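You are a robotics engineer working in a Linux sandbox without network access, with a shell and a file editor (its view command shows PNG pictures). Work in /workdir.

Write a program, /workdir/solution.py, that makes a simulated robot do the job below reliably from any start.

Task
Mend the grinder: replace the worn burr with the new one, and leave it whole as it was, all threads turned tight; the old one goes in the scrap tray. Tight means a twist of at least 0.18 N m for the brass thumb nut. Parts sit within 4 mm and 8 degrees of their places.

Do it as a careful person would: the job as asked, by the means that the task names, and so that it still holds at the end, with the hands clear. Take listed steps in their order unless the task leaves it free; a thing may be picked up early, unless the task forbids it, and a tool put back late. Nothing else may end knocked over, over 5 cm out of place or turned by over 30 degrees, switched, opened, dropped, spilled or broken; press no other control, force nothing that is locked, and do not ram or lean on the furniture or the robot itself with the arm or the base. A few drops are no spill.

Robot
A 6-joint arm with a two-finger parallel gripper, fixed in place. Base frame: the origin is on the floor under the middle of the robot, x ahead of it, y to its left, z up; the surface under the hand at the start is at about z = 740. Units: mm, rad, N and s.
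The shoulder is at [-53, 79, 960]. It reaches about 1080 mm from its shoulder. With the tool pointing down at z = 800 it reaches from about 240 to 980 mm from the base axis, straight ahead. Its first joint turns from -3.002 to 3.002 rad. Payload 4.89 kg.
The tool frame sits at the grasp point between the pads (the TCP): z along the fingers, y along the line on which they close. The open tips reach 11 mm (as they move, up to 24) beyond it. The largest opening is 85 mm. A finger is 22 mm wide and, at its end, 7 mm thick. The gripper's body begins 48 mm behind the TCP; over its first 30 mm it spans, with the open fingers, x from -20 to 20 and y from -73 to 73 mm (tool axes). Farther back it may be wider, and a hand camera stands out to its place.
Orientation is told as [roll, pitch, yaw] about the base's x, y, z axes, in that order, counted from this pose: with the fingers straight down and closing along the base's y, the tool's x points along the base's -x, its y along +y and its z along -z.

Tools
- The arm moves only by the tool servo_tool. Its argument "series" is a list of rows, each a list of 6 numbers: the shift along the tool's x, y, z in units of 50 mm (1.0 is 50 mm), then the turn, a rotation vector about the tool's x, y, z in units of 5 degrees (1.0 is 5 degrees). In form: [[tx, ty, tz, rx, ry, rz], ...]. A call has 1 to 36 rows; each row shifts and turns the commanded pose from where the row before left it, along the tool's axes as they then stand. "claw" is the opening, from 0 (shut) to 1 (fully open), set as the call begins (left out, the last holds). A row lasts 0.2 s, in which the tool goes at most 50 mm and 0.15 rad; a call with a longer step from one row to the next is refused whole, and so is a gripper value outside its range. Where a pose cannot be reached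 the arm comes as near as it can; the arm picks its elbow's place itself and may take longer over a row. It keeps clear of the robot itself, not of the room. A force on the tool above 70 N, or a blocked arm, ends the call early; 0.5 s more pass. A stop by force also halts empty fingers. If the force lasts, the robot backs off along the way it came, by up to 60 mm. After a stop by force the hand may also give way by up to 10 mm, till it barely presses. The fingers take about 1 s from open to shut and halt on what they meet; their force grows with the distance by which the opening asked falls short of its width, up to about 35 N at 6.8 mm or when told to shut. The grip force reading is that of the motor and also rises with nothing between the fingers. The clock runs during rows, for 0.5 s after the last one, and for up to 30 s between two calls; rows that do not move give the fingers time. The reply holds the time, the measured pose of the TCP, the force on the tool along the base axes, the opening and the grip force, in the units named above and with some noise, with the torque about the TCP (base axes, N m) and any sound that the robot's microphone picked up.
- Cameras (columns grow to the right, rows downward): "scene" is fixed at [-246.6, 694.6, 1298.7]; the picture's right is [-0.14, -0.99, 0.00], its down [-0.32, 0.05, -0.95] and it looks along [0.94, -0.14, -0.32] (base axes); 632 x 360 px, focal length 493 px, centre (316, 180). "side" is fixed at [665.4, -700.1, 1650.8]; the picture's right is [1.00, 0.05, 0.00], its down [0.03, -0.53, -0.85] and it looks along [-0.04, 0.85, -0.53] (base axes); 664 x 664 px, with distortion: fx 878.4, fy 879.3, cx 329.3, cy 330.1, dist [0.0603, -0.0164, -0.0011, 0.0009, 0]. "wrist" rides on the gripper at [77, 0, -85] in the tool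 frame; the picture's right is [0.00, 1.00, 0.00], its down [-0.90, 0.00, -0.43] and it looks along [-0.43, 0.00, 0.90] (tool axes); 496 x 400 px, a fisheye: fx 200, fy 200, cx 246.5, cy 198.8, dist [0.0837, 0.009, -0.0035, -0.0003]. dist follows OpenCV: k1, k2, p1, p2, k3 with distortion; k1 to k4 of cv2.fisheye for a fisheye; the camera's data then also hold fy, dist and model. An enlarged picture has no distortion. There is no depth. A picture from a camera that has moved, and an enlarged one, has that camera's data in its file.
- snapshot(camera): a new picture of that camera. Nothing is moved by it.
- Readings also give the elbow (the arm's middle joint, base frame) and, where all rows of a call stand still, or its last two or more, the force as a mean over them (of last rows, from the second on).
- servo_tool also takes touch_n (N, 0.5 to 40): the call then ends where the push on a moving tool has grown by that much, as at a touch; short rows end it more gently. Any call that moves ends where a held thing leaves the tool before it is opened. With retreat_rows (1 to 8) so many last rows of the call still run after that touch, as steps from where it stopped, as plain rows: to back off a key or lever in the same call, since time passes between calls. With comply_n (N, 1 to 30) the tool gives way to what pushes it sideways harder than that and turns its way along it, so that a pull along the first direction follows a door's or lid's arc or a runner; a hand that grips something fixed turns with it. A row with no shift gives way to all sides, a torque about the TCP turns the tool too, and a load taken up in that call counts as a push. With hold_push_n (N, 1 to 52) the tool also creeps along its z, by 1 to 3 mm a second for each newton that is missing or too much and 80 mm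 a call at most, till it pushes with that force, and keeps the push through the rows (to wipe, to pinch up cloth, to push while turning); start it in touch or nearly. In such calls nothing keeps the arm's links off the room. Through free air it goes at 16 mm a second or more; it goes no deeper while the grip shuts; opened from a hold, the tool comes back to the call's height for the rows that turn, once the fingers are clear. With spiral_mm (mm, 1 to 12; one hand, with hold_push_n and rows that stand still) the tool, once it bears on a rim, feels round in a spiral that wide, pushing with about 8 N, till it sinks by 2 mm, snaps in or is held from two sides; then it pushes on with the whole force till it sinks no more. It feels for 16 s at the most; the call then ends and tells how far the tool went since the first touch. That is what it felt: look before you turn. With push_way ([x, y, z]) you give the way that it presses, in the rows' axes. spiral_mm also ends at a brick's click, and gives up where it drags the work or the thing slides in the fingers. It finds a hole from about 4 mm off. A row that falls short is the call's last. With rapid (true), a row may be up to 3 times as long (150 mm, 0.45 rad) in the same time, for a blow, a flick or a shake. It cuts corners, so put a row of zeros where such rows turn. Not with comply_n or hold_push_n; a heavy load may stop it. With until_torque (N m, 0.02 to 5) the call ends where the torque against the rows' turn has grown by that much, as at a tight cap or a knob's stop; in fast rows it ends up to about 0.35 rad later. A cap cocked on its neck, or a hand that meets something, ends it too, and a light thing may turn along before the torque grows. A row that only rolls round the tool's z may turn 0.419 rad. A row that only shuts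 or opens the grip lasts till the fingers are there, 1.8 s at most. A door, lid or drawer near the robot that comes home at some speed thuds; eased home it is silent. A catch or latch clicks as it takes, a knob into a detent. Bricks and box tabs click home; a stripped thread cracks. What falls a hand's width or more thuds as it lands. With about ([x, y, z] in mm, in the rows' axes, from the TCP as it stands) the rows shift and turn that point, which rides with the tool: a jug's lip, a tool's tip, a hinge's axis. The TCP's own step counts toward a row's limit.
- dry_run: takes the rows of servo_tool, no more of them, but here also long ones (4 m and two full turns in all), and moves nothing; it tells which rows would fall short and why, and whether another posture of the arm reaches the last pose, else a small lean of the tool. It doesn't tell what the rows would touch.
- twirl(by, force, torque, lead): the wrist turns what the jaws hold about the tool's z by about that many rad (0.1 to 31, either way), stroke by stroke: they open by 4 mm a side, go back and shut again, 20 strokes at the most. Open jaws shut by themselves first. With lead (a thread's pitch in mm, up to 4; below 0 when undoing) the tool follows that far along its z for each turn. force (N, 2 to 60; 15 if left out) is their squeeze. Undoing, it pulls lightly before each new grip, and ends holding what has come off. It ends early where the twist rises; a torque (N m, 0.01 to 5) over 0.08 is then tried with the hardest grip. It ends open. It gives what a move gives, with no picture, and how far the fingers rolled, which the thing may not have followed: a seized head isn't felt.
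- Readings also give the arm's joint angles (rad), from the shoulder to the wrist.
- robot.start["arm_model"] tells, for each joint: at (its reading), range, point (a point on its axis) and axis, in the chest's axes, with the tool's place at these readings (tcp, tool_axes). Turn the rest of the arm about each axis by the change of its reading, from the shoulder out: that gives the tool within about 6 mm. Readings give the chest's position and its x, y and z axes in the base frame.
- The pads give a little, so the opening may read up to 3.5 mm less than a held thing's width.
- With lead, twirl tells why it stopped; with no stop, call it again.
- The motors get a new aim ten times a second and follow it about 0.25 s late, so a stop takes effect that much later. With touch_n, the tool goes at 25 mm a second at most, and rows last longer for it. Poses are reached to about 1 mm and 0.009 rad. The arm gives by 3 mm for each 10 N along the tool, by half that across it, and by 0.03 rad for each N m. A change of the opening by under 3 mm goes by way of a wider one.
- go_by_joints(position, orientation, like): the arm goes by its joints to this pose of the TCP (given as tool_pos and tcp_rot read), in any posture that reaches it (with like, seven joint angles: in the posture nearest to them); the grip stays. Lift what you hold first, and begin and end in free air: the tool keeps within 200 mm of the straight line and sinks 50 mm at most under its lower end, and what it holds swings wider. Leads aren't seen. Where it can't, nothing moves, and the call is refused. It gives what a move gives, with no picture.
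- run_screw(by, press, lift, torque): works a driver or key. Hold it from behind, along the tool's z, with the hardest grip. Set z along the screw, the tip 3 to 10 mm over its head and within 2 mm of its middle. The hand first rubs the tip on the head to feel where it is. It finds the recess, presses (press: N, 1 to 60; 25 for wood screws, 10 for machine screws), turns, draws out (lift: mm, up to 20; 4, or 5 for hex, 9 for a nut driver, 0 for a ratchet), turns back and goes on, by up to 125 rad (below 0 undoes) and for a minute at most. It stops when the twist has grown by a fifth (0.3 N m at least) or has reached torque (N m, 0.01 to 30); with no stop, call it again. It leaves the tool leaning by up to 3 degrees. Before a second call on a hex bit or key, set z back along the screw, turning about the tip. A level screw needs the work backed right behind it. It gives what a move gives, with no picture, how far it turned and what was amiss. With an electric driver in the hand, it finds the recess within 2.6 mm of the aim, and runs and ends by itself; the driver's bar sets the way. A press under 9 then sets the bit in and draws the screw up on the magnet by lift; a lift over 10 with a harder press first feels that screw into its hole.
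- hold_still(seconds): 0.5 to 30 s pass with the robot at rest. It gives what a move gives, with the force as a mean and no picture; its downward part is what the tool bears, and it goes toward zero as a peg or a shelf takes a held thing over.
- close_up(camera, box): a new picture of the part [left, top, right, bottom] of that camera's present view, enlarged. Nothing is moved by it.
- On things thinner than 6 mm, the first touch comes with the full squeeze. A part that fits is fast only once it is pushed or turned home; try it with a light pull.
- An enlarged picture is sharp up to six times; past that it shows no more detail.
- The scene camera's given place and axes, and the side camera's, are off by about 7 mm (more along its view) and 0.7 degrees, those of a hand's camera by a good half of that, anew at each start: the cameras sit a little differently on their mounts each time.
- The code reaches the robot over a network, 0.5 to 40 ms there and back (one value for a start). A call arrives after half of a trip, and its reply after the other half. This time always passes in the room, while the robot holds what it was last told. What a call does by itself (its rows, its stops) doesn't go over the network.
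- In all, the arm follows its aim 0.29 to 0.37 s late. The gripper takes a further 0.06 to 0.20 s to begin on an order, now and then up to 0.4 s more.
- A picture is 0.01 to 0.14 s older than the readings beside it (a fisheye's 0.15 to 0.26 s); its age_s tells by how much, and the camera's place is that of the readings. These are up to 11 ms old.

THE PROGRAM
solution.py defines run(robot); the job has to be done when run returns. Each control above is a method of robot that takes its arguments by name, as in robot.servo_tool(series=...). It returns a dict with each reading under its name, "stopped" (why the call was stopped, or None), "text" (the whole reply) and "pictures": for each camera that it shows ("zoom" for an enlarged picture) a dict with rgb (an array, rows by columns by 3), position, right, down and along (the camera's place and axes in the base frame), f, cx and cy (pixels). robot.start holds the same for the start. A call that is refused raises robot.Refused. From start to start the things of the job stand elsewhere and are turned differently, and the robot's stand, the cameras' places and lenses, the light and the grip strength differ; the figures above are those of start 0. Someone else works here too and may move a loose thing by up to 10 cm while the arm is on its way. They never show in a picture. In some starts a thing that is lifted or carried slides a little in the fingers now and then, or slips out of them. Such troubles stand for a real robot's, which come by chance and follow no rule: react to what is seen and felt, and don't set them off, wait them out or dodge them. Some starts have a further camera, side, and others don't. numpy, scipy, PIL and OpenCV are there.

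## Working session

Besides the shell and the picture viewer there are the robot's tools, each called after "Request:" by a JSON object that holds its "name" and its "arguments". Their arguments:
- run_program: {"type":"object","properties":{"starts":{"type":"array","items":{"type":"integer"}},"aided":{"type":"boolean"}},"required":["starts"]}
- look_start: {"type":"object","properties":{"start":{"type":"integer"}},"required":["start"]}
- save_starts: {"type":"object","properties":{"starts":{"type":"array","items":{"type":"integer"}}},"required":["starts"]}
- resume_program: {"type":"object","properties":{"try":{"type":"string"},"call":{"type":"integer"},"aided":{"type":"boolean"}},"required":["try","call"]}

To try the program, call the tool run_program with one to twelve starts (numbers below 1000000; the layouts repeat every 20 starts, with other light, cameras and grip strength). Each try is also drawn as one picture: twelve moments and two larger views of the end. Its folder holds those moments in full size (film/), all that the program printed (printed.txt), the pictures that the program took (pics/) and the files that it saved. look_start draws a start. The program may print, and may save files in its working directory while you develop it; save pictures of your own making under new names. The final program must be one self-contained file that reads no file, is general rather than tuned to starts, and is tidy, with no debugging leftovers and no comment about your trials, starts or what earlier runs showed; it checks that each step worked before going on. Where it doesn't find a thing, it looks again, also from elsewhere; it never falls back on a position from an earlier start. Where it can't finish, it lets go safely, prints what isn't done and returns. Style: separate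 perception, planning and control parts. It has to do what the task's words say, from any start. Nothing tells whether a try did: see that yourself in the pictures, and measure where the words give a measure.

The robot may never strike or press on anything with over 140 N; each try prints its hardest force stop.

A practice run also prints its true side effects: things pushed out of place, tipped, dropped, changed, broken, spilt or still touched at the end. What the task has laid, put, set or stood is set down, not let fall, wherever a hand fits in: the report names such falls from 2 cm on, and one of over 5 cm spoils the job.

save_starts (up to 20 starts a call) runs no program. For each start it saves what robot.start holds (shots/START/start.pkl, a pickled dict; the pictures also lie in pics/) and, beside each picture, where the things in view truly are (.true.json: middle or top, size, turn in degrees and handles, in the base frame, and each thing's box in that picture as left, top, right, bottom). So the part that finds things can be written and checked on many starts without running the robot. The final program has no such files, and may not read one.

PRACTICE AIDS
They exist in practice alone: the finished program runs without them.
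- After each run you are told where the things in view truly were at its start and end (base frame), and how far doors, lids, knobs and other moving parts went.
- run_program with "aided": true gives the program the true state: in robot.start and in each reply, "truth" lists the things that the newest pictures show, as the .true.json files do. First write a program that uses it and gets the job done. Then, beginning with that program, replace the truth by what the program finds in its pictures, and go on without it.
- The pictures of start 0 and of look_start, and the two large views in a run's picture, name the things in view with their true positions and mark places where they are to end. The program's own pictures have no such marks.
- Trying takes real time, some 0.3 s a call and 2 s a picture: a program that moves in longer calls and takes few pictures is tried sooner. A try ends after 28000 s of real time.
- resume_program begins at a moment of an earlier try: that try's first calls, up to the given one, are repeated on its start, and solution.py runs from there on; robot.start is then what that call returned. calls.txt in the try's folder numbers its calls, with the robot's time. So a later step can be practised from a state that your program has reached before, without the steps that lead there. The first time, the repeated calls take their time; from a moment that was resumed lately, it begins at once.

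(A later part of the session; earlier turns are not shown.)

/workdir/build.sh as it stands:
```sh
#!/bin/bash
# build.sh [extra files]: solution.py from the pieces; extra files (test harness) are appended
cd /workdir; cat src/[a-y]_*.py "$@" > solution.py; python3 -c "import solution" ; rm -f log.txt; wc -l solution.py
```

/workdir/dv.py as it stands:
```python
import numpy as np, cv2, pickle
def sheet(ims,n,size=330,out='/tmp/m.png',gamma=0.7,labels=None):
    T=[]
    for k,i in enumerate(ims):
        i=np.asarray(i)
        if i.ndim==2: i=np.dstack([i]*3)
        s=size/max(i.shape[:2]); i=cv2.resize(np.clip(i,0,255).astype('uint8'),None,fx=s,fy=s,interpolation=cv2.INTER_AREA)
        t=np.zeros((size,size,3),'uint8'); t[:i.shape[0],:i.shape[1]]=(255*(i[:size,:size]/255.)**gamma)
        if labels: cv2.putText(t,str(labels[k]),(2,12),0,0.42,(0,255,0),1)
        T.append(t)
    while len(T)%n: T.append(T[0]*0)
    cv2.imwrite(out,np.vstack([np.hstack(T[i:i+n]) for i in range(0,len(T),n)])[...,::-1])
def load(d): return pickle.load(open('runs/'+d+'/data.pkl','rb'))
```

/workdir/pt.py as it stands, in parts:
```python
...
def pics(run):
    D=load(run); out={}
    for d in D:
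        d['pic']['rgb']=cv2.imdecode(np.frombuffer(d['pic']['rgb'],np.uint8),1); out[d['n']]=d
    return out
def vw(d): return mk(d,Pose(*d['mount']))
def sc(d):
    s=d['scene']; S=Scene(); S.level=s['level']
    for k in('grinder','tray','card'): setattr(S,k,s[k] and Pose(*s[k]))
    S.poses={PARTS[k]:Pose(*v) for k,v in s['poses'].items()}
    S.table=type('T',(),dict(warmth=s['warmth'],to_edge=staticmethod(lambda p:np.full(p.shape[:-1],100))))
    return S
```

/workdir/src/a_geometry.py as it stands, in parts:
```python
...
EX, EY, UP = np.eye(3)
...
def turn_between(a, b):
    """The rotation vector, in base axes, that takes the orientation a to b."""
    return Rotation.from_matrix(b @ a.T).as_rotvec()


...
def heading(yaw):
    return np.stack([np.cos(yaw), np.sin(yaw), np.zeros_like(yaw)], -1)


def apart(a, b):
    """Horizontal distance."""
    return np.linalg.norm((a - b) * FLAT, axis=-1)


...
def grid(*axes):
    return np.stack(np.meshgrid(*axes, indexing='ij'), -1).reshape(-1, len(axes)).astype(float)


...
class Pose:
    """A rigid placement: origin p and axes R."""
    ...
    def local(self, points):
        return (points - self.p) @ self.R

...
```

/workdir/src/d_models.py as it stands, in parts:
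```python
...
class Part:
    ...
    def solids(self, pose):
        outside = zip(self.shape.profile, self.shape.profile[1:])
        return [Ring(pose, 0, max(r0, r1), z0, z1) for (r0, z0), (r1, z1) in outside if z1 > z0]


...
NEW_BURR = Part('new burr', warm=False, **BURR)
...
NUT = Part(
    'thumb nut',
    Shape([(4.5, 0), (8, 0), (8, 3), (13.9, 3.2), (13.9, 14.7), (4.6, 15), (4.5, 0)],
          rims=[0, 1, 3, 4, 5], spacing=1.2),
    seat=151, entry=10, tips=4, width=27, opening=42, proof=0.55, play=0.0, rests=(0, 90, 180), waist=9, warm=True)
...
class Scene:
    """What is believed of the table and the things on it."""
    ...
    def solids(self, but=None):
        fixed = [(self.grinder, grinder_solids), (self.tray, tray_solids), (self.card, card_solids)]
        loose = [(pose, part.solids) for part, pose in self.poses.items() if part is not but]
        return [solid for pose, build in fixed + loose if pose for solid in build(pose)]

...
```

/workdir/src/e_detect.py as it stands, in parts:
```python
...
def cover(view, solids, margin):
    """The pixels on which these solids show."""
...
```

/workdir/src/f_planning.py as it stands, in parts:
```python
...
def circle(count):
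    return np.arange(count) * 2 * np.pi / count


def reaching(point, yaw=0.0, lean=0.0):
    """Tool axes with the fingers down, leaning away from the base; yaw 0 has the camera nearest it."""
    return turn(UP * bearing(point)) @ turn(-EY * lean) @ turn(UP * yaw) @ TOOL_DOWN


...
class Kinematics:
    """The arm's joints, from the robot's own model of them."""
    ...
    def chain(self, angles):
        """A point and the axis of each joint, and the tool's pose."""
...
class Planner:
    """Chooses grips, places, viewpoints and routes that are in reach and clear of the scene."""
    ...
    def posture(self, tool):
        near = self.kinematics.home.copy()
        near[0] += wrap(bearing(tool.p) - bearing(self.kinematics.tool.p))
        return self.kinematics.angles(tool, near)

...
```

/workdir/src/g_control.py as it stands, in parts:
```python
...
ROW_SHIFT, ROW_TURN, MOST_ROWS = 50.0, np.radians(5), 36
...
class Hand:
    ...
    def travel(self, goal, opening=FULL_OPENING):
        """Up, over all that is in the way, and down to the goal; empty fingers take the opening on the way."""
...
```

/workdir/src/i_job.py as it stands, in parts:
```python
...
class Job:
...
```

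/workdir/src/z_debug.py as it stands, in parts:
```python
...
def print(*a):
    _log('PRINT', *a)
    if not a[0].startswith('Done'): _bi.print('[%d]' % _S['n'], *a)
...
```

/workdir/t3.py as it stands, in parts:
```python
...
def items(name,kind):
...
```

```bash
cd /workdir && cat src/h_looking.py src/i_job.py src/z_debug.py
```

```text
# =============================================================================
# Looking: takes the camera to where things are, and keeps the scene up to date
# =============================================================================

CLOSE_SLANT, HIGH_SLANT = 0.37, 0.12
# Yaw, pitch and roll of the tool, and its distance from the lid, for calibrating the camera.
CALIBRATION = [(0, 0, 0, 150), (1.5, 0, 0.3, 110), (1.5, 0, 0, 72), (0, -0.35, 0, 72), (0, 0, 0, 72),
               (-1.5, 0, 0, 72), (-1.5, 0.2, 0, 130)]
# How far short of the grinder and to its left the hand stands, and its lean, for a view of the table.
OVERVIEWS = [(260, 0, 0.25), (170, -230, 0.0), (170, 230, 0.3)]


class Lookout:
    def __init__(self, robot, hand, camera, planner, scene):
        self.robot, self.hand, self.camera, self.planner, self.scene = robot, hand, camera, planner, scene

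    def get_bearings(self):
        """Finds the grinder, calibrates the camera on its lid, and finds what else is on the table."""
        scene = self.scene
        scene.grinder = self.find_grinder()
        scene.poses = {part: scene.seat(part) for part in [*COVERS, WORN_BURR]}
        self.calibrate()
        self.map_table()
        for quality, pose in self.sightings(NEW_BURR, scene.grinder.p):
            if quality > NEW_BURR.proof:
                scene.poses[NEW_BURR] = pose
                return
        self.locate(NEW_BURR)

    def overview(self, target, short, aside, lean):
        outward = unit(target * FLAT)
        spot = outward * np.clip(apart(target, 0) - short, 350, 680) + aside * np.cross(UP, outward)
        self.hand.travel(Pose(at_height(spot, self.scene.level + 420), reaching(target, 0, lean)))
        return self.camera.snapshot()

    def views(self, point, radius, distance):
        """Two enlarged views of a point from different sides."""
        views = []
        for tool in self.planner.vantage(point, distance, CLOSE_SLANT, (-30, 30)):
            self.hand.travel(tool)
            views.append(self.camera.zoom(point, radius))
        return views

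    def grinder_guesses(self):
        level = self.scene.level
        if self.scene.grinder:
            yield self.scene.grinder.p
        yield from spot_red_body([View(self.robot.snapshot(camera='scene')['pictures']['scene'])], level)
        yield from spot_red_body([self.camera.snapshot()], level)
        for way in bearing(self.hand.arm.pose.p) + np.array([0, 0.6, -0.6]):
            yield from spot_red_body([self.overview(600 * heading(way), 250, 0, 0.25)], level)

    def find_grinder(self):
        for guess in self.grinder_guesses():
            view = self.overview(guess, *OVERVIEWS[0])
            quality, pose = find_fixture(GRINDER_BODY, [view], guess, square(105, 5), 5, circle(48))
            if quality > 0.5:
                return pose
        raise Setback('the grinder is not to be seen')

    def calibrate(self):
        scene, views = self.scene, []
        middle = scene.seat(LID).apply(UP * 10)
        for yaw, pitch, roll, distance in CALIBRATION:
            R = reaching(middle, yaw) @ turn(EY * pitch) @ turn(-EX * roll)
            tool = Pose(middle - distance * R[:, 2], R)
            if self.planner.posture(tool) is not None:
                self.hand.travel(tool)
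                views.append(self.camera.zoom(middle, 65))
        mount, lid = calibrate(views, scene.seat(LID), self.camera.mount)
        if support(LID.shape, lid, views) < 0.5:
            raise Setback('the lid does not show clearly enough to calibrate the camera')
        self.camera.mount, scene.level = mount, lid.p[2] - LID.seat
        scene.move_grinder(Pose.level(at_height(lid.p, scene.level), scene.grinder.yaw))

    def map_table(self):
        scene = self.scene
        views = [self.overview(scene.grinder.p, *place) for place in OVERVIEWS]
        scene.table = TableMap(views, scene.grinder.p)
        scene.tray = find_on_table(TRAY, views, scene, 1, np.arange(0, 180, 10), 0.5) or scene.tray
        scene.card = find_on_table(CARD, views, scene, 3, span(80, 5), 0.4) or scene.card

    def look_round(self):
        """Finds anew all that stands on the table, but for the parts."""
        pose = self.find_grinder()
        if apart(pose.p, self.scene.grinder.p) > 5:
            self.scene.move_grinder(pose)
        self.map_table()

    def locate_tray(self):
        scene = self.scene
        for _ in range(3):
            if scene.tray:
                self.hand.travel(self.planner.vantage(scene.tray.p, 240, CLOSE_SLANT)[0])
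                view = self.camera.zoom(scene.tray.p + UP * 25, 130)
                quality, pose = find_fixture(TRAY, [view], scene.tray.p, square(100, 4), 4, circle(36)[:18])
                if quality > 0.45:
                    scene.tray = pose
                    return
            self.look_round()
        raise Setback('the scrap tray is not to be seen')

    def locate_top(self):
        """Looks at what the next part is to be fitted on."""
        scene = self.scene
        fitted = [part for part in [*COVERS, NEW_BURR] if part in scene.poses and scene.seated(part, scene.poses[part])]
        if fitted:
            return self.locate(fitted[0])
        for _ in range(3):
            views = self.views(scene.grinder.apply(UP * 125), 70, 190)
            quality, pose = find_fixture(GRINDER_TOP, views, scene.grinder.p, square(12, 1.5), 1.5, [scene.grinder.yaw])
            if quality > 0.4:
                if apart(pose.p, scene.grinder.p) > 0.8:
                    scene.move_grinder(pose)
                return scene.grinder
            self.look_round()
        raise Setback('the shaft is not to be seen')

    def sightings(self, part, near):
        """Support and rough pose of each thing that may be the part, from high views ever farther off."""
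        scene, seen = self.scene, []
        centres = at_height(near, scene.level) + square(660, 330)
        centres = centres[(scene.table.to_edge(centres) > 0) & (np.abs(apart(centres, 0) - 620) < 430)]
        for centre in centres[np.argsort(apart(centres, near))]:
            self.hand.travel(self.planner.vantage(centre, 430, HIGH_SLANT)[0])
            view, found = self.camera.zoom(centre, 260), []
            for spot in strange_spots(view, scene, part):
                if apart(spot, centre) < 260 and all(apart(spot, other) > 10 for other in seen):
                    seen.append(spot)
                    quality, pose = find_part(part, attitudes(part, spot), [view], scene, 8 + 0.4 * part.radius)
                    found.append((quality, pose or Pose(spot)))
            yield from sorted(found, key=lambda entry: -entry[0])[:4]

    def likely_places(self, part):
        """Guessed poses of a part and how far off they may be, ever less likely."""
        scene = self.scene

        def lying_at(point, reach):
            return attitudes(part, at_height(point, scene.floor(point)), yaw), reach

        def on_shaft():
            turns = np.arange(0, part.period, np.pi / 12) if part.keyed else [yaw - scene.seat(part).yaw]
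            return [scene.seat(part) @ Pose.level(UP * rise, a)
                    for rise in np.arange(0, part.entry + 3, 3) for a in turns], 6

        last = scene.poses.get(part, scene.grinder)
        yaw, near_grinder = last.yaw, apart(last.p, scene.grinder.p) < 60
        if part in scene.poses:
            yield [last], 12
        if near_grinder:
            yield on_shaft()
        yield lying_at(part.middle(last), 24)
        self.look_round()
        if near_grinder:
            yield on_shaft()
        for quality, pose in self.sightings(part, last.p):
            yield lying_at(part.middle(pose), 12)
        yield lying_at(scene.grinder.p, 40)
        yield lying_at(scene.grinder.apply((0, -44, 0)), 50)
        yield lying_at(scene.grinder.apply((0, -88, 0)), 44)
        if scene.tray:
            yield lying_at(scene.tray.p, 50)

    def locate(self, part):
        """Finds a part from close by, wherever it has got to, and returns its pose."""
        scene = self.scene
        for guesses, reach in self.likely_places(part):
            middle = np.mean([part.middle(guess) for guess in guesses], axis=0)
            depth = np.ptp([guess.p[2] for guess in guesses if guess.tilt < 0.1] or [0])
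            try:
                views = self.views(middle, 1.25 * part.radius + reach + 0.3 * depth,
                                   140 + 0.3 * part.radius + (part.height + depth) / 2)
            except Setback:
                continue
            quality, pose = find_part(part, guesses, views, scene, reach)
            if quality > part.proof:
                if scene.seated(part, pose) and apart(pose.p, scene.grinder.p) > part.play:
                    scene.move_grinder(Pose(at_height(pose.p, scene.level), scene.grinder.R))
                scene.poses[part] = pose
                return pose
        raise Setback(f'the {part.name} is not to be seen')


# =============================================================================
# The job
# =============================================================================

ATTEMPTS = 8


class Job:
    def __init__(self, robot):
        self.robot, self.scene, self.arm = robot, Scene(), Arm(robot)
        camera = Camera(robot, self.arm)
        self.planner = Planner(self.scene, Kinematics(robot.start))
        self.hand = Hand(self.arm, camera, self.planner, self.scene)
        self.lookout = Lookout(robot, self.hand, camera, self.planner, self.scene)
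        self.fallen = set()
        self.tight = False

    def steps(self):
        """(what the step is, its part, the action, the test that it is done), in order."""
        return ([(f'take off the {part.name}', part, self.park, self.is_parked) for part in COVERS]
                + [('put the worn burr in the scrap tray', WORN_BURR, self.scrap, self.is_scrapped)]
                + [(f'fit the {part.name}', part, self.fit, self.is_fitted) for part in [NEW_BURR, *COVERS[::-1]]])

    def achieve(self, part, act, done):
        """Looks and acts until a look shows that the step is done."""
        for attempt in range(ATTEMPTS + 1):
            pose = self.lookout.locate(part)
            if done(part, pose):
                return
            if attempt == ATTEMPTS:
                raise Setback(f'the {part.name} is not where it belongs after {ATTEMPTS} attempts')
            try:
                act(part, pose)
            except (Setback, self.robot.Refused) as trouble:
                print(f'Trying again: {trouble}.')
                self.let_go(trouble)
                self.lookout.locate_top()

    def pick(self, part, *choices):
        """Takes and lifts the part for the first of these goals that it can be brought to."""
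        for goals in choices:
            tool = self.planner.pickup(part, goals)
            if tool:
                break
        else:
            raise Setback(f'there is no clear way to take the {part.name}')
        self.hand.take(part, tool)
        self.fallen.discard(part)
        if self.hand.lift():
            return goals
        if part is NUT:
            self.tight = False
            if self.hand.unscrew():
                return goals
        self.hand.release()
        return None

    def rests(self, part, pose):
        """Goals on the free table: upright, or failing that, less tilted than the part is now."""
        spots = self.planner.free_spots(part, pose.p)
        return [rest_goals(part, spots, tilt) for tilt in np.radians(part.rests)
                if tilt == 0 or tilt < pose.tilt - 0.5]

    def park(self, part, pose):
        if part.keyed and self.scene.seated(part, pose):
            self.scene.turns.setdefault(part, wrap(pose.yaw - self.scene.grinder.yaw, part.period))
        goals = self.pick(part, *self.rests(part, pose))
        if goals:
            self.hand.set_down(goals)

    def is_parked(self, part, pose):
        return self.scene.on_table(part, pose) and pose.tilt < 0.1 and not self.scene.in_tray(pose.p)

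    def scrap(self, part, pose):
        if self.scene.tray is None:
            self.lookout.locate_tray()
        tilt = part.nearest_rest(pose)
        if self.pick(part, rest_goals(part, self.planner.tray_spots(), tilt)):
            self.lookout.locate_tray()
            self.hand.set_down(rest_goals(part, self.planner.tray_spots(), tilt))

    def is_scrapped(self, part, pose):
        if not self.scene.on_table(part, pose):
            return False
        self.lookout.locate_tray()
        if not self.scene.in_tray(part.middle(pose)) or part in self.fallen:
            return False
        self.lookout.locate_top()
        return True

    def fit(self, part, pose):
        goals = seat_goals(self.scene, part)
        if pose.tilt > 0.6:
            self.park(part, pose)
        elif part is NUT:
            self.fit_nut(pose, goals)
        elif self.pick(part, goals):
            self.hand.insert(goals)

    def fit_nut(self, pose, goals):
        """Starts the nut on its thread, or if it is on it already, screws it tight."""
        if self.tight or not self.scene.on_axis(NUT, pose):
            if self.pick(NUT, goals):
                self.hand.start_thread(goals)
            return
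        tool = self.planner.pickup(NUT, goals)
        if tool is None:
            raise Setback('there is no clear way to take the thumb nut')
        self.hand.take(NUT, tool)
        self.fallen.discard(NUT)
        if self.hand.lift():
            self.hand.start_thread(goals)
        else:
            self.tight = self.hand.tighten()
            self.hand.release()

    def is_fitted(self, part, pose):
        return (self.scene.seated(part, pose) and not self.scene.twisted(part, pose)
                and part not in self.fallen and (part is not NUT or self.tight))

    def let_go(self, trouble):
        """Frees the hand after a setback, without letting anything fall."""
        hand, part = self.hand, self.hand.held
        if part is None:
            return
        if not isinstance(trouble, Dropped):
            try:
                if hand.lift():
                    pose = hand.held_pose()
                    hand.set_down(rest_goals(part, self.planner.free_spots(part, pose.p), part.nearest_rest(pose)))
                    return
            except Dropped as loss:
                trouble = loss
            except (Setback, self.robot.Refused):
                self.arm.probe(self.scene.level, 4)
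        if isinstance(trouble, Dropped):
            self.fallen.add(part)
        hand.release()

    def withdraw(self):
        self.hand.travel(Pose(at_height(450 * unit(self.arm.pose.p * FLAT), self.scene.level + 420),
                              reaching(self.arm.pose.p)))


def run(robot):
    job = Job(robot)
    steps = job.steps()
    try:
        job.lookout.get_bearings()
        while steps:
            job.achieve(*steps[0][1:])
            print(f'Done: {steps.pop(0)[0]}.')
    except (Setback, robot.Refused) as trouble:
        print(f'Stopped: {trouble}. Not done: {"; ".join(step[0] for step in steps)}.')
        job.let_go(trouble)
    job.withdraw()


# ---------------------------------------------------------------- test harness (not in the final program)
import pickle as _pk, time as _tm, traceback as _tb, builtins as _bi
np.set_printoptions(precision=2, suppress=True, linewidth=250)
_LOG = open('log.txt', 'w'); _DATA = []; _S = dict(n=0, t=0, truth={}, job=None, cpu=_tm.process_time())
_NAMES = {'lid': 'grinder lid', 'hopper': 'grinder hopper', 'thumb nut': 'brass thumb nut', 'auger': 'bean auger'}
def _log(*a): _bi.print('[%d %.0f]' % (_S['n'], _S['t']), *a, file=_LOG, flush=True)
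def print(*a):
    _log('PRINT', *a)
    if not a[0].startswith('Done'): _bi.print('[%d]' % _S['n'], *a)
_SKIP = ('time_s', 'tool_pos', 'tcp_rot', 'contact_force', 'ft_torque', 'width', 'grasp_force', 'joint angles', 'elbow', 'chest position', 'chest axes', "joints allow a turn about the tool's z of", 'mean force')
class _Proxy:
    def __init__(s, r): s._r = r; s.start = r.start; s.Refused = r.Refused
    def __getattr__(s, name):
        def call(**kw):
            cpu = _tm.process_time() - _S['cpu']
            r = getattr(s._r, name)(**kw); _S['n'] += 1; _S['t'] = r.get('time_s', _S['t']); _S['cpu'] = _tm.process_time()
            for t in r.get('truth') or []: _S['truth'][t['name']] = dict(t, n=_S['n'])
            k = {a: (len(b) if a == 'series' else round(b, 2) if isinstance(b, float) else b) for a, b in kw.items()}
            if 'tool_pos' in r:
                arm = _S['job'].arm
                extra = [l[:170] for l in r['text'].split('\n') if l.split(':')[0] not in _SKIP]
                _log('  .', name, k, 'p', r['tool_pos'], 'e', np.array(r['tool_pos']) - arm.aim.p, 'r', r['tcp_rot'], 'F', r.get('mean force', r['contact_force']), 'T', r['ft_torque'], 'w', r['width'], r['grasp_force'], 'q7', r['joint angles'][-1], extra or '', 'cpu %.1f' % cpu if cpu > 2 else '')
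            else:
                _log('  .', name, k, 'cpu %.1f' % cpu if cpu > 2 else '')
                j = _S['job']; pic = dict(list(r['pictures'].values())[0])
                pic['rgb'] = cv2.imencode('.png', np.asarray(pic['rgb']))[1].tobytes()
                m = j.hand.camera.mount
                _DATA.append(dict(n=_S['n'], tag=name, pic=pic, p=j.arm.pose.p, R=j.arm.pose.R, w=j.arm.width, mount=(m.p, m.R), truth=r.get('truth'), scene=_scene(j.scene)))
            return r
        return call
def _scene(s):
    f = lambda p: p and (p.p, p.R)
    return dict(level=s.level, grinder=f(s.grinder), tray=f(s.tray), card=f(s.card), poses={k.name: f(v) for k, v in s.poses.items()}, warmth=s.table and s.table.warmth)
def _ps(p): return p and '%s yaw %.1f tilt %.1f' % (p.p, np.degrees(p.yaw), np.degrees(p.tilt))
def _err(part, pose):
    t = _S['truth'].get(_NAMES.get(part.name, part.name))
    if not t or pose is None or 'centre' not in t: return ''
    return 'ERR %s true yaw %s tilt %s (@%d)' % (part.middle(pose) - t['centre'], t.get('yaw'), t.get('tilt'), t['n'])
def _wrap(owner, name, show):
    f = owner[name] if isinstance(owner, dict) else getattr(owner, name)
    def g(*a, **k):
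        r = f(*a, **k); _log(name.upper(), show(r, *a, **k)); return r
    owner.__setitem__(name, g) if isinstance(owner, dict) else setattr(owner, name, g)
_G = globals()
_wrap(_G, 'find_part', lambda r, part, g, v, s, reach: '%s n%d v%d reach %.0f q %.2f %s %s' % (part.name, len(g), len(v), reach, r[0], _ps(r[1]), _err(part, r[1])))
_wrap(_G, 'find_in_hand', lambda r, part, pose, v: '%s q %.2f slid %s tipped %.1f spin %.1f %s' % (part.name, r[0], (r[1].p - pose.p) @ v.tool.R, np.degrees(angle(r[1].axis, pose.axis)), np.degrees(wrap(r[1].yaw - pose.yaw)), _err(part, r[1])))
_wrap(_G, 'find_fixture', lambda r, shape, *a: '%s q %.2f %s' % ([k for k in ('TRAY', 'CARD', 'GRINDER_BODY', 'GRINDER_TOP') if _G[k] is shape][0], r[0], _ps(r[1])))
_wrap(_G, 'calibrate', lambda r, v, *a: 'mount %s lid %s q %.2f %s' % (r[0].p, r[1].p, support(LID.shape, r[1], v), _err(LID, r[1])))
_wrap(_G, 'strange_spots', lambda r, *a: [s[:2].round() for s in r])
_wrap(Hand, 'bring', lambda r, h, *a: '%s height %.1f' % (h.held.name, r))
_wrap(Planner, 'pickup', lambda r, pl, part, g: '%s %s' % (part.name, _ps(r)))
_wrap(Scene, 'move_grinder', lambda r, s, p: _ps(p))
_init = Job.__init__
def _job_init(self, robot): _init(self, robot); _S['job'] = self
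Job.__init__ = _job_init
_main = run
def run(robot):
    try: _main(_Proxy(robot))
    except Exception:
        _log(_tb.format_exc()); _bi.print('CRASH', _tb.format_exc()[-300:])
    finally: _pk.dump(_DATA, open('data.pkl', 'wb'))
```

```bash
cd /workdir && cat ed.py ev.sh calls.sh show.py pt.py t7.py t8.py; nproc; free -g
```

```text
def sub(f,a,b):
    f='/workdir/src/'+f; s=open(f).read(); assert s.count(a)==1,(f,a,s.count(a)); open(f,'w').write(s.replace(a,b))
def between(f,a,b,new):
    f='/workdir/src/'+f; s=open(f).read(); i=s.index(a); j=s.index(b,i) if b else len(s); open(f,'w').write(s[:i]+new+s[j:])
#!/bin/bash
# ev.sh run from to : events only
awk -v a=$2 -v b=$3 '{n=substr($1,2)+0; if (n>=a && n<=b) print}' runs/$1/log.txt | grep -v "^\[[0-9 ]*\]   \." | sed 's/  */ /g; s/ true yaw/ ty/; s/FIND_//' | cut -c1-${4:-170}
#!/bin/bash
# calls.sh run from to
awk -v a=$2 -v b=$3 '{n=substr($1,2)+0; if (n>=a && n<=b) print}' runs/$1/log.txt | sed "s/  */ /g; s/\. servo_tool //; s/'series': //; s/'//g; s/ r \[[^]]*\]//; s/; the commanded pose.*//; s/ q7 [-0-9.]*//" | cut -c1-${4:-230}
from pt import *
# show.py size run:n,n,n run:n ...
ims=[];L=[]
for a in sys.argv[2:]:
    run,ns=a.split(':'); D=pics(run)
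    for n in ns.split(','):
        ks=[k for k in D if int(n.split('-')[0])<=k<=int(n.split('-')[-1])]
        for k in ks: ims.append(D[k]['pic']['rgb']); L.append('%s %d'%(run,k))
size=int(sys.argv[1]); sheet(ims,min(len(ims),1500//size),size=size,labels=L,gamma=0.8)
import pickle,sys,time,glob
for f in sorted(glob.glob('/workdir/src/[a-y]_*.py')): exec(compile(open(f).read(),f,'exec'))
from dv import *
np.set_printoptions(precision=2,suppress=True,linewidth=200)
def draw(view,shape,pose,col=(0,255,0),im=None):
    im=view.rgb.copy() if im is None else im
    p,t=shape.edges(pose,view)
    for u in view.project(pose.apply(p)):
        if np.abs(u).max()<5000: cv2.circle(im,tuple(np.rint(u*16).astype(int)),16,col,-1,cv2.LINE_AA,4)
    return im
def tr(d,n): return [t for t in d['truth'] if t['name']==n][0]
a_=np.radians(25.5); NOM=Pose((76.8,0,-84.4),np.array([[0,1,0],[-np.cos(a_),0,-np.sin(a_)],[-np.sin(a_),0,np.cos(a_)]]).T)
def mk(d,mount=NOM):
    T=Pose(d['p'],d['R']); return View(d['pic'],T,mount,hand_blocks(T,d['w']))
PARTS={p.name:p for p in [*COVERS,WORN_BURR,NEW_BURR]}
def pics(run):
    D=load(run); out={}
    for d in D:
        d['pic']['rgb']=cv2.imdecode(np.frombuffer(d['pic']['rgb'],np.uint8),1); out[d['n']]=d
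    return out
def vw(d): return mk(d,Pose(*d['mount']))
def sc(d):
    s=d['scene']; S=Scene(); S.level=s['level']
    for k in('grinder','tray','card'): setattr(S,k,s[k] and Pose(*s[k]))
    S.poses={PARTS[k]:Pose(*v) for k,v in s['poses'].items()}
    S.table=type('T',(),dict(warmth=s['warmth'],to_edge=staticmethod(lambda p:np.full(p.shape[:-1],100))))
    return S
from pt import *
st=pickle.load(open('shots/0/start.pkl','rb'))
K=Kinematics(st); S=Scene(); P=Planner(S,K)
S.grinder=Pose.level((689,456,740),np.radians(-45)); S.poses={p:S.seat(p) for p in [*COVERS,WORN_BURR]}; S.poses[NEW_BURR]=Pose((573,485,740))
S.tray=Pose.level((944,286,740),np.radians(-45)); S.card=S.grinder@Pose.level((-300,150,0))
t=time.time(); print(P.posture(Pose((689,456,1000),reaching(S.grinder.p))),time.time()-t)
for part in [*COVERS,WORN_BURR]:
    t=time.time(); goals=rest_goals(part,[S.grinder.apply((160,-200,0))] if part is not WORN_BURR else P.tray_spots(),0)
    v=P.vantage(part.middle(S.poses[part]),140+.3*part.radius+part.height/2,.37,(-30,30))
    tool=P.pickup(part,goals); grip=tool.inverse()@S.poses.pop(part); d=P.delivery(part,grip,goals); t1=time.time()
    way=P.route(tool,d.shifted(UP*16),np.vstack([hand_points(30)[0],part.points(grip)]))
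    print(part.name,v[0].p,tool.p,round(tool.yaw,2),d.p,round(d.tilt,2),[int(w.p[2]) for w in way],'%.1f %.1f'%(t1-t,time.time()-t1))
print(P.vantage(S.tray.p,240,.37)[0].p,len(hand_points(30)[0]))
for tilt in (114,180):
  for way in (0,1,2,3,4,5):
    S.poses[NEW_BURR]=p=NEW_BURR.resting(turn(UP*way)@turn(EX*np.radians(tilt)),np.array([500,300,740.]))
    for goal in (0,114)[:1+(tilt>120)]:
        t=time.time(); goals=rest_goals(NEW_BURR,[np.array([500,300,740.])],np.radians(goal)); tool=P.pickup(NEW_BURR,goals)
        if tool: grip=tool.inverse()@p; d=P.delivery(NEW_BURR,grip,goals)
        print(tilt,way,goal,tool and (round(180-np.degrees(tool.tilt)),round(180-np.degrees(d.tilt)),round(np.degrees((d@grip).tilt)),round(NEW_BURR.extent(d@grip)[0]-740),P.posture(tool)[-3:],P.posture(d)[-3:]),'%.1f'%(time.time()-t))
from pt import *
ims=[]
for run,n,part in [('019_start7',23,NEW_BURR),('019_start7',216,NEW_BURR),('019_start17',231,NEW_BURR),('019_start16',402,NUT)]:
    d=pics(run)[n]; v=vw(d); S=sc(d)
    tensor,floor=v.tensor(1.0); busy=tensor[...,0]>max(3*floor,0.009**2)
    c=cover(v,[*S.solids(but=part),*v.screens],7)
    im=v.rgb.copy(); im[busy&~c]=(255,0,0); im[c]=im[c]*[.7,.7,1]
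    ims+=[v.rgb,im]; print(np.sqrt(floor))
sheet(ims,4,size=370)
2
               total        used        free      shared  buff/cache   available
Mem:               3           0           3           0           0           3
Swap:              0           0           0
```

```bash
cd /workdir && python3 -c "
import pickle,numpy as np
np.set_printoptions(precision=2,suppress=True,linewidth=200)
for s in (0,5,17):
    st=pickle.load(open('shots/%d/start.pkl'%s,'rb'))
    m=st['arm_model']
    print(s,st['chest position'],st['chest axes'],st['tool_pos'])
    for k in m: print(k,np.array(m[k]).tolist())
"; grep -h -B3 -A1 "robot's body" runs/019_start5/log.txt runs/019_start17/log.txt | cut -c1-520
```

```text
0 [0.1, 0.0, 959.9] [[1.0, 0.0, 0.0], [0.0, 1.0, 0.0], [0.0, 0.0, 1.0]] [236.6, 487.5, 1168.6]
at [0.96203, 0.02286, 0.0, 1.48213, 1.50482, 1.5708, 0.96203]
range [[-2.96706, 2.96706], [-1.65806, 1.95477], [0.0, 0.0], [0.03491, 2.86234], [-1.15192, 4.76475], [-2.96706, 2.96706], [-3.05433, 3.05433]]
point [[60.0, 0.0, 0.0], [-53.2, 78.9, 0.0], [-53.2, 78.9, 0.0], [59.8, 12.0, 424.9], [283.5, 332.8, 450.7], [179.3, 405.5, 450.7], [236.5, 487.5, 350.7]]
axis [[0.0, 0.0, 1.0], [-0.8203, 0.5719, 0.0], [0.0, 0.0, 0.0], [-0.8203, 0.5719, 0.0], [0.8203, -0.5719, 0.0], [-0.5719, -0.8203, 0.0], [0.0, 0.0, -1.0]]
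slides [False, False, False, False, False, False, False]
tcp [236.5, 487.5, 208.7]
tool_axes [[-1.0, 0.0, 0.0], [0.0, 1.0, 0.0], [0.0, 0.0, -1.0]]
5 [0.2, 0.0, 960.0] [[1.0, -0.0002, 0.0], [0.0002, 1.0, 0.0], [0.0, 0.0, 1.0]] [338.1, 190.4, 1228.0]
at [0.19146, -0.39759, 0.0, 1.66225, 1.26467, 1.5701, 0.19164]
range [[-2.96706, 2.96706], [-1.65806, 1.95477], [0.0, 0.0], [0.03491, 2.86234], [-1.15192, 4.76475], [-2.96706, 2.96706], [-3.05433, 3.05433]]
point [[60.0, 0.0, 0.0], [33.7, 135.5, 0.0], [33.7, 135.5, 0.0], [-102.8, -24.4, 391.9], [264.1, 46.7, 510.0], [239.9, 171.4, 510.0], [338.1, 190.5, 410.0]]
axis [[0.0, 0.0, 1.0], [-0.1903, 0.9817, 0.0], [0.0, 0.0, 0.0], [-0.1903, 0.9817, 0.0], [0.1903, -0.9817, 0.0], [-0.9817, -0.1903, 0.0], [-0.0002, 0.0007, -1.0]]
slides [False, False, False, False, False, False, False]
tcp [338.1, 190.6, 267.9]
tool_axes [[-1.0, 0.0002, 0.0002], [0.0002, 1.0, 0.0007], [-0.0002, 0.0007, -1.0]]
17 [-0.0, 0.2, 960.1] [[1.0, 0.0, 0.0], [0.0, 1.0, 0.0], [0.0, 0.0, 1.0]] [55.4, 471.0, 1199.6]
at [1.29242, -0.08482, 0.0, 1.50657, 1.42175, 1.5708, 1.29242]
range [[-2.96706, 2.96706], [-1.65806, 1.95477], [0.0, 0.0], [0.03491, 2.86234], [-1.15192, 4.76475], [-2.96706, 2.96706], [-3.05433, 3.05433]]
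point [[60.0, 0.0, 0.0], [-72.7, 37.9, 0.0], [-72.7, 37.9, 0.0], [43.4, -32.7, 423.5], [149.9, 340.0, 481.7], [27.8, 374.9, 481.7], [55.3, 471.1, 381.7]]
axis [[0.0, 0.0, 1.0], [-0.9615, 0.2749, 0.0], [0.0, 0.0, 0.0], [-0.9615, 0.2749, 0.0], [0.9615, -0.2749, 0.0], [-0.2749, -0.9615, 0.0], [0.0, 0.0, -1.0]]
slides [False, False, False, False, False, False, False]
tcp [55.3, 471.1, 239.6]
tool_axes [[-1.0, 0.0, 0.0], [0.0, 1.0, 0.0], [0.0, 0.0, -1.0]]
[1 0]   . snapshot {'camera': 'scene'} 
[2 2]   . servo_tool {'series': 15} p [248.5, 280.9, 1199.0] e [ 121.2  -124.73   39.  ] r [0.04, -0.103, 0.53] F [-0.3, 0.1, 0.5] T [0.03, 0.01, 0.02] w 85.3 0.1 q7 0.012 ["out of reach, approached as far as the arm can: row 6 (row 6: the arm would meet the robot's body; short by 20.0 mm and 0.087 rad)"] 
[2 2] PRINT Stopped: the arm fell short of its pose. Not done: take off the lid; take off the hopper; take off the ring carrier; take off the thumb nut; take off the auger; put the worn burr in the scrap tray; fit the new burr; fit the auger; fit the thumb nut; fit the ring carrier; fit the hopper; fit the lid.
--
[292 965]   . servo_tool {'series': 7} p [432.3, 768.7, 822.9] e [-0.11  0.66  1.9 ] r [-0.002, -0.398, 1.091] F [0.01, -0.29, -0.14] T [-0.01, 0.01, 0.0] w 85.1 0.2 q7 -0.133  
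[293 965]   . close_up {'camera': 'wrist', 'box': [240, 138, 330, 228]} 
[293 965] FIND_PART new burr n26 v2 reach 12 q 0.22 [424.87 804.61 761.48] yaw 100.7 tilt 114.0 ERR [123.63 362.71   4.6 ] true yaw -58.0 tilt 0 (@293)
[294 972]   . servo_tool {'series': 20} p [257.9, 316.7, 1063.3] e [ 16.73  35.78 -19.37] r [0.0, -0.033, 0.882] F [-0.4, -0.9, -0.9] T [0.02, 0.0, -0.02] w 85.1 0.1 q7 -0.241 ["out of reach, approached as far as the arm can: row 16 (row 16: the arm would meet the robot's body; short by 14.0 mm and 0.017 rad)"] cpu 3.4
[294 972] PRINT Stopped: the arm fell short of its pose. Not done: fit the new burr; fit the auger; fit the thumb nut; fit the ring carrier; fit the hopper; fit the lid.
```

```bash
cd /workdir && cat > /tmp/exp.py <<'EOF'

def _main(robot):
    job = Job(robot); arm = job.arm; K = job.planner.kinematics
    job.hand.travel(Pose((560, 200, 1100), reaching(np.array([560, 200, 0.]))))
    out = []
    rng = np.random.default_rng(0)
    for i in range(500):
        r, b, z = rng.uniform(250, 520), rng.uniform(-0.3, 1.5), rng.uniform(770, 1250)
        p = np.array([60, 0, 0]) + r * heading(b) + UP * z
        goal = Pose(p, reaching(p, rng.uniform(-2, 2), rng.choice([0, 0, rng.uniform(-0.6, 0.6)])))
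        row = [*(arm.aim.local(goal.p) / 50).tolist(), *(turn_between(arm.aim.R, goal.R) @ arm.aim.R / ROW_TURN).tolist()]
        t = robot._r.dry_run(series=[row])['text']
        out.append((goal.p, goal.R, t))
    _pk.dump((out, {k: v for k, v in robot.start.items() if k != 'pictures'}), open('dry.pkl', 'wb'))
EOF
./build.sh src/z_debug.py /tmp/exp.py
```

```text
1718 solution.py
```

Request:
{"name": "run_program", "arguments": {"starts": [0], "aided": true}}

```text
start 0: the program ran to its end; ended at 5 s after 501 calls; force stops 0; side effects: none; picture: runs/020_start0/film.png
truly, at the start (base frame, mm): new burr middle [573.0, 485.0, 752.0], turned -158.0 degrees; ring carrier middle [689.0, 456.0, 874.0], turned -45.0 degrees; hopper gasket middle [689.0, 456.0, 874.0], turned -45.0 degrees; grinder hopper middle [689.0, 456.0, 922.0], turned -45.0 degrees; grinder lid middle [689.0, 456.0, 972.0], turned -45.0 degrees; scrap tray top [944.0, 286.0, 744.0], turned -45.0 degrees
truly, at the end (base frame, mm): new burr middle [573.0, 485.0, 752.0], turned -158.0 degrees; ring carrier middle [689.0, 456.0, 874.0], turned -45.0 degrees; hopper gasket middle [689.0, 456.0, 874.0], turned -45.0 degrees; grinder hopper middle [689.0, 456.0, 922.0], turned -45.0 degrees; grinder lid middle [689.0, 456.0, 972.0], turned -45.0 degrees; scrap tray top [944.0, 286.0, 744.0], turned -45.0 degrees; coffee grinder middle [669.0, 435.0, 821.0], turned -45.0 degrees
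```

```bash
cd /workdir && cat > t9.py <<'EOF'
from pt import *
import collections,re
out,st=pickle.load(open('runs/020_start0/dry.pkl','rb'))
K=Kinematics(st); P=Planner(Scene(),K)
print(collections.Counter(re.sub(r'[-0-9.]+','#',t)[:200] for _,_,t in out).most_common(8))
rows=[]
for p,R,t in out:
    a=P.posture(Pose(p,R)); bad='body' in t
    if a is None: rows.append((bad,None)); continue
    pts,ax,_=K.chain(a)
    rows.append((bad,[apart(p,np.array([60,0,0])),p[2],*a,apart(pts[4],np.array([60,0,0])),pts[4][2],apart(pts[2],np.array([60,0,0]))]))
print('None:',collections.Counter(b for b,r in rows if r is None))
B=np.array([b for b,r in rows if r]); X=np.array([r for b,r in rows if r])
import matplotlib; matplotlib.use('Agg'); import matplotlib.pyplot as plt
f,a=plt.subplots(1,3,figsize=(15,5))
for ax,(i,j) in zip(a,[(0,1),(3,4),(8,9)]): ax.scatter(X[:,i],X[:,j],c=np.where(B,'r','g'),s=12); ax.grid()
plt.tight_layout(); plt.savefig('/tmp/m.png',dpi=80)
EOF
python3 t9.py
```

```text
[('every row is in reach', 439), ("would fall short: row # (row #: the arm would meet the robot's body; short by # mm and # rad; no clear posture reaches the last pose from here; it does with the tool turned by [#, #, #] rad about the ", 45), ("would fall short: row # (row #: the arm would meet the robot's body; short by # mm and # rad; another posture of the arm reaches the last pose)", 16)]
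None: Counter({False: 20, True: 16})Traceback (most recent call last):
  File "/workdir/t9.py", line 14, in <module>
    import matplotlib; matplotlib.use('Agg'); import matplotlib.pyplot as plt
    ^^^^^^^^^^^^^^^^^
ModuleNotFoundError: No module named 'matplotlib'
```

```bash
cd /workdir && python3 - <<'EOF'
s=open('t9.py').read()
s=s[:s.index('import matplotlib')]+'''
im=np.full((450,1350,3),255,np.uint8)
for k,(i,j) in enumerate([(0,1),(3,4),(8,9)]):
    x,y=X[:,i],X[:,j]
    for a,b,c in zip(x,y,B): cv2.circle(im,(int(450*k+20+410*(a-x.min())/np.ptp(x)),int(430-400*(b-y.min())/np.ptp(y))),3,(0,0,255) if c else (0,160,0),-1)
    cv2.putText(im,'x %.2f..%.2f y %.2f..%.2f'%(x.min(),x.max(),y.min(),y.max()),(450*k+10,16),0,.5,(0,0,0))
cv2.imwrite('/tmp/m.png',im)
for j in range(X.shape[1]): print(j,np.round([X[B,j].min(),X[B,j].max(),X[~B,j].min(),X[~B,j].max()],2))
'''
open('t9.py','w').write(s)
EOF
python3 t9.py
```

```text
[('every row is in reach', 439), ("would fall short: row # (row #: the arm would meet the robot's body; short by # mm and # rad; no clear posture reaches the last pose from here; it does with the tool turned by [#, #, #] rad about the ", 45), ("would fall short: row # (row #: the arm would meet the robot's body; short by # mm and # rad; another posture of the arm reaches the last pose)", 16)]
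None: Counter({False: 20, True: 16})
0 [253.22 498.65 251.67 519.88]
1 [ 884.96 1242.62  770.09 1249.76]
2 [ 0.53  1.12 -1.1   1.17]
3 [-0.85 -0.28 -1.09  0.48]
4 [1.75 2.65 1.19 2.66]
5 [1.1  2.35 0.88 3.3 ]
6 [1.36 1.65 1.1  1.76]
7 [-2.13  1.71 -2.39  1.79]
8 [142.8  305.18 134.76 570.24]
9 [1126.96 1446.21  978.86 1491.66]
10 [115.81 318.57   7.27 376.29]
```

View /tmp/m.png

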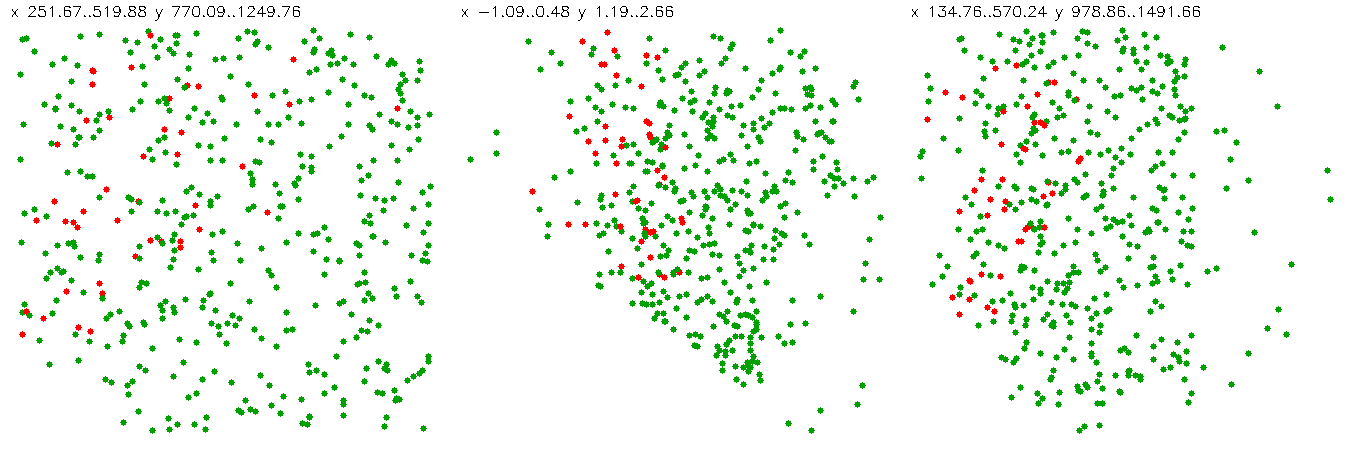

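```bash
cd /workdir && sed -i 's/enumerate(\[(0,1),(3,4),(8,9)\])/enumerate([(2,3),(11,12),(3,8)])/; s/,apart(pts\[2\],np.array(\[60,0,0\]))\]/,apart(pts[2],np.array([60,0,0])),pts[2][0],pts[2][1]]/' t9.py && python3 t9.py | tail -3
```

```text
10 [115.81 318.57   7.27 376.29]
11 [-200.65   -8.7  -275.36  251.09]
12 [-209.43  -88.97 -126.77  338.23]
```

View /tmp/m.png

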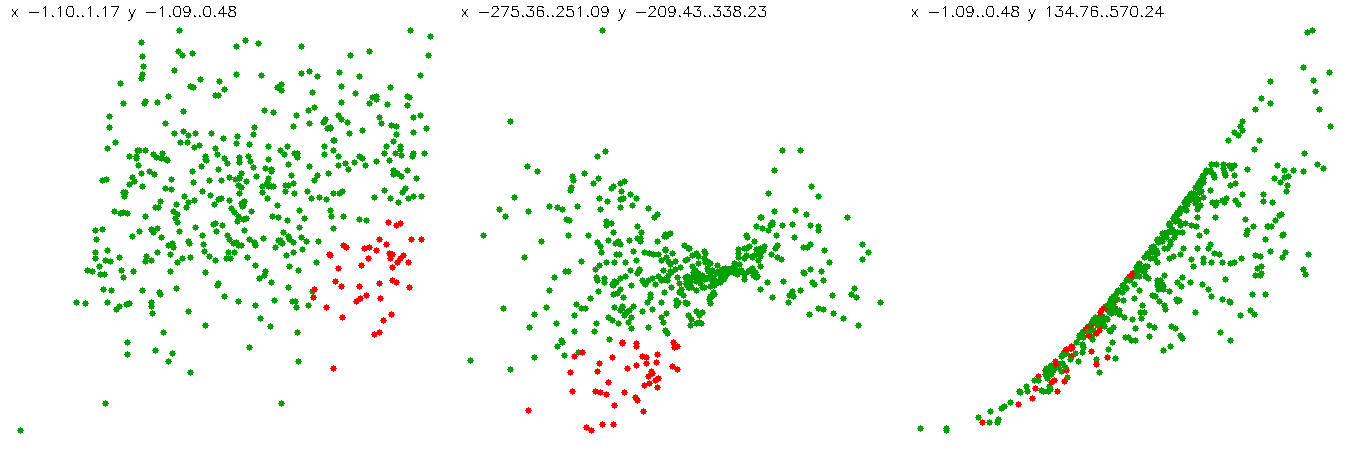

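```bash
cd /workdir && cat > t10.py <<'EOF'
from pt import *
import re
T=[]
for run in sorted(glob.glob('runs/01[6-9]_*')):
    r=run[5:]
    try: ns=[int(l[1:].split()[0]) for l in open(run+'/log.txt') if 'STRANGE_SPOTS' in l]
    except: continue
    if ns: print(r,ns); T+=[(r,n) for n in ns]
pickle.dump(T,open('/tmp/tiles.pkl','wb'))
ims=[];L=[];seen=set()
for r,n in T:
    if r not in seen and r.startswith('019'): seen.add(r); ims.append(pics(r)[n]['pic']['rgb']); L.append(r+' %d'%n)
sheet(ims,3,size=496,labels=L)
EOF
python3 t10.py
```

```text
017_start0 [23]
019_start1 [25]
019_start10 [25, 27, 29, 209]
019_start12 [25, 27]
019_start13 [23]
019_start16 [23, 213, 231, 268, 286, 304, 322, 340, 402, 420, 438, 456, 474, 492, 510]
019_start17 [25, 27, 29, 31, 33, 213, 231, 249, 263, 277]
019_start2 [25]
019_start36 [23, 25, 27, 29, 31, 33, 204, 222, 240, 281, 299, 317, 335, 350, 368]
019_start7 [23, 216, 234, 252, 270, 288, 306, 324]
```

View /tmp/m.png

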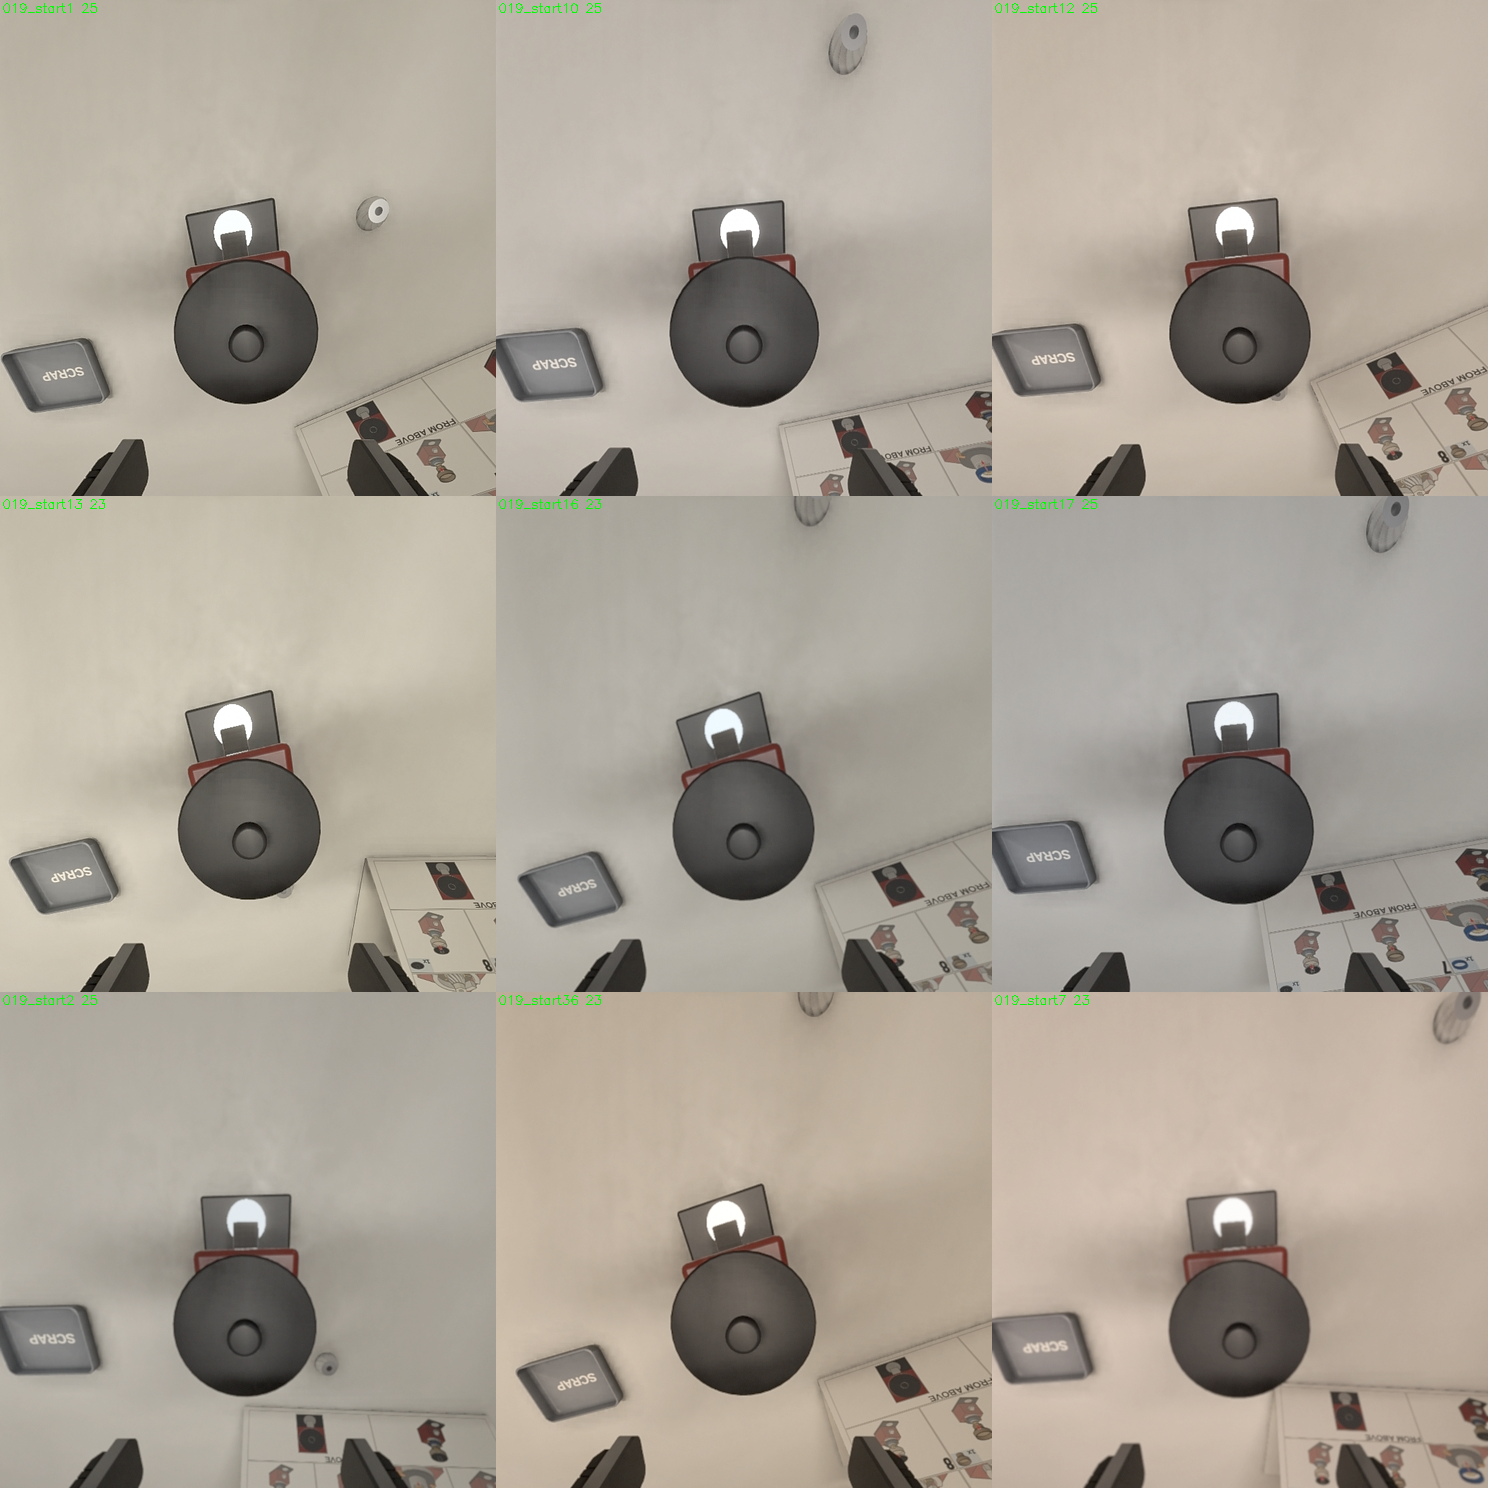

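```bash
cd /workdir && cat > t11.py <<'EOF'
from pt import *
T=pickle.load(open('/tmp/tiles.pkl','rb'))
def detail(view,scene,part):
    known=cover(view,[*scene.solids(but=part),*view.screens],6)
    tone=np.log(view.rgb.astype(np.float32)+20); free=(~known).astype(np.float32)[...,None]
    fine,coarse=[cv2.GaussianBlur(tone*free,(0,0),s)/(cv2.GaussianBlur(free,(0,0),s)[...,None]+1e-6) for s in (1.2,4)]
    return np.abs(fine-coarse).max(2)*~known,known
ims=[];L=[]
for run,n,part in [('019_start7',23,NEW_BURR),('019_start2',25,NEW_BURR),('019_start17',231,NEW_BURR),('019_start16',402,NUT),('019_start16',420,NUT),('019_start7',234,NEW_BURR)]:
    d=pics(run)[n]; v=vw(d); S=sc(d)
    D,k=detail(v,S,part)
    im=v.rgb.copy(); im[k]=im[k]*[.7,.7,1]
    im[D>.02]=(255,255,0); im[D>.035]=(255,128,0); im[D>.07]=(255,0,0)
    ims+=[v.rgb,im]
sheet(ims,4,size=370)
EOF
python3 t11.py
```

```text
(no output)
```

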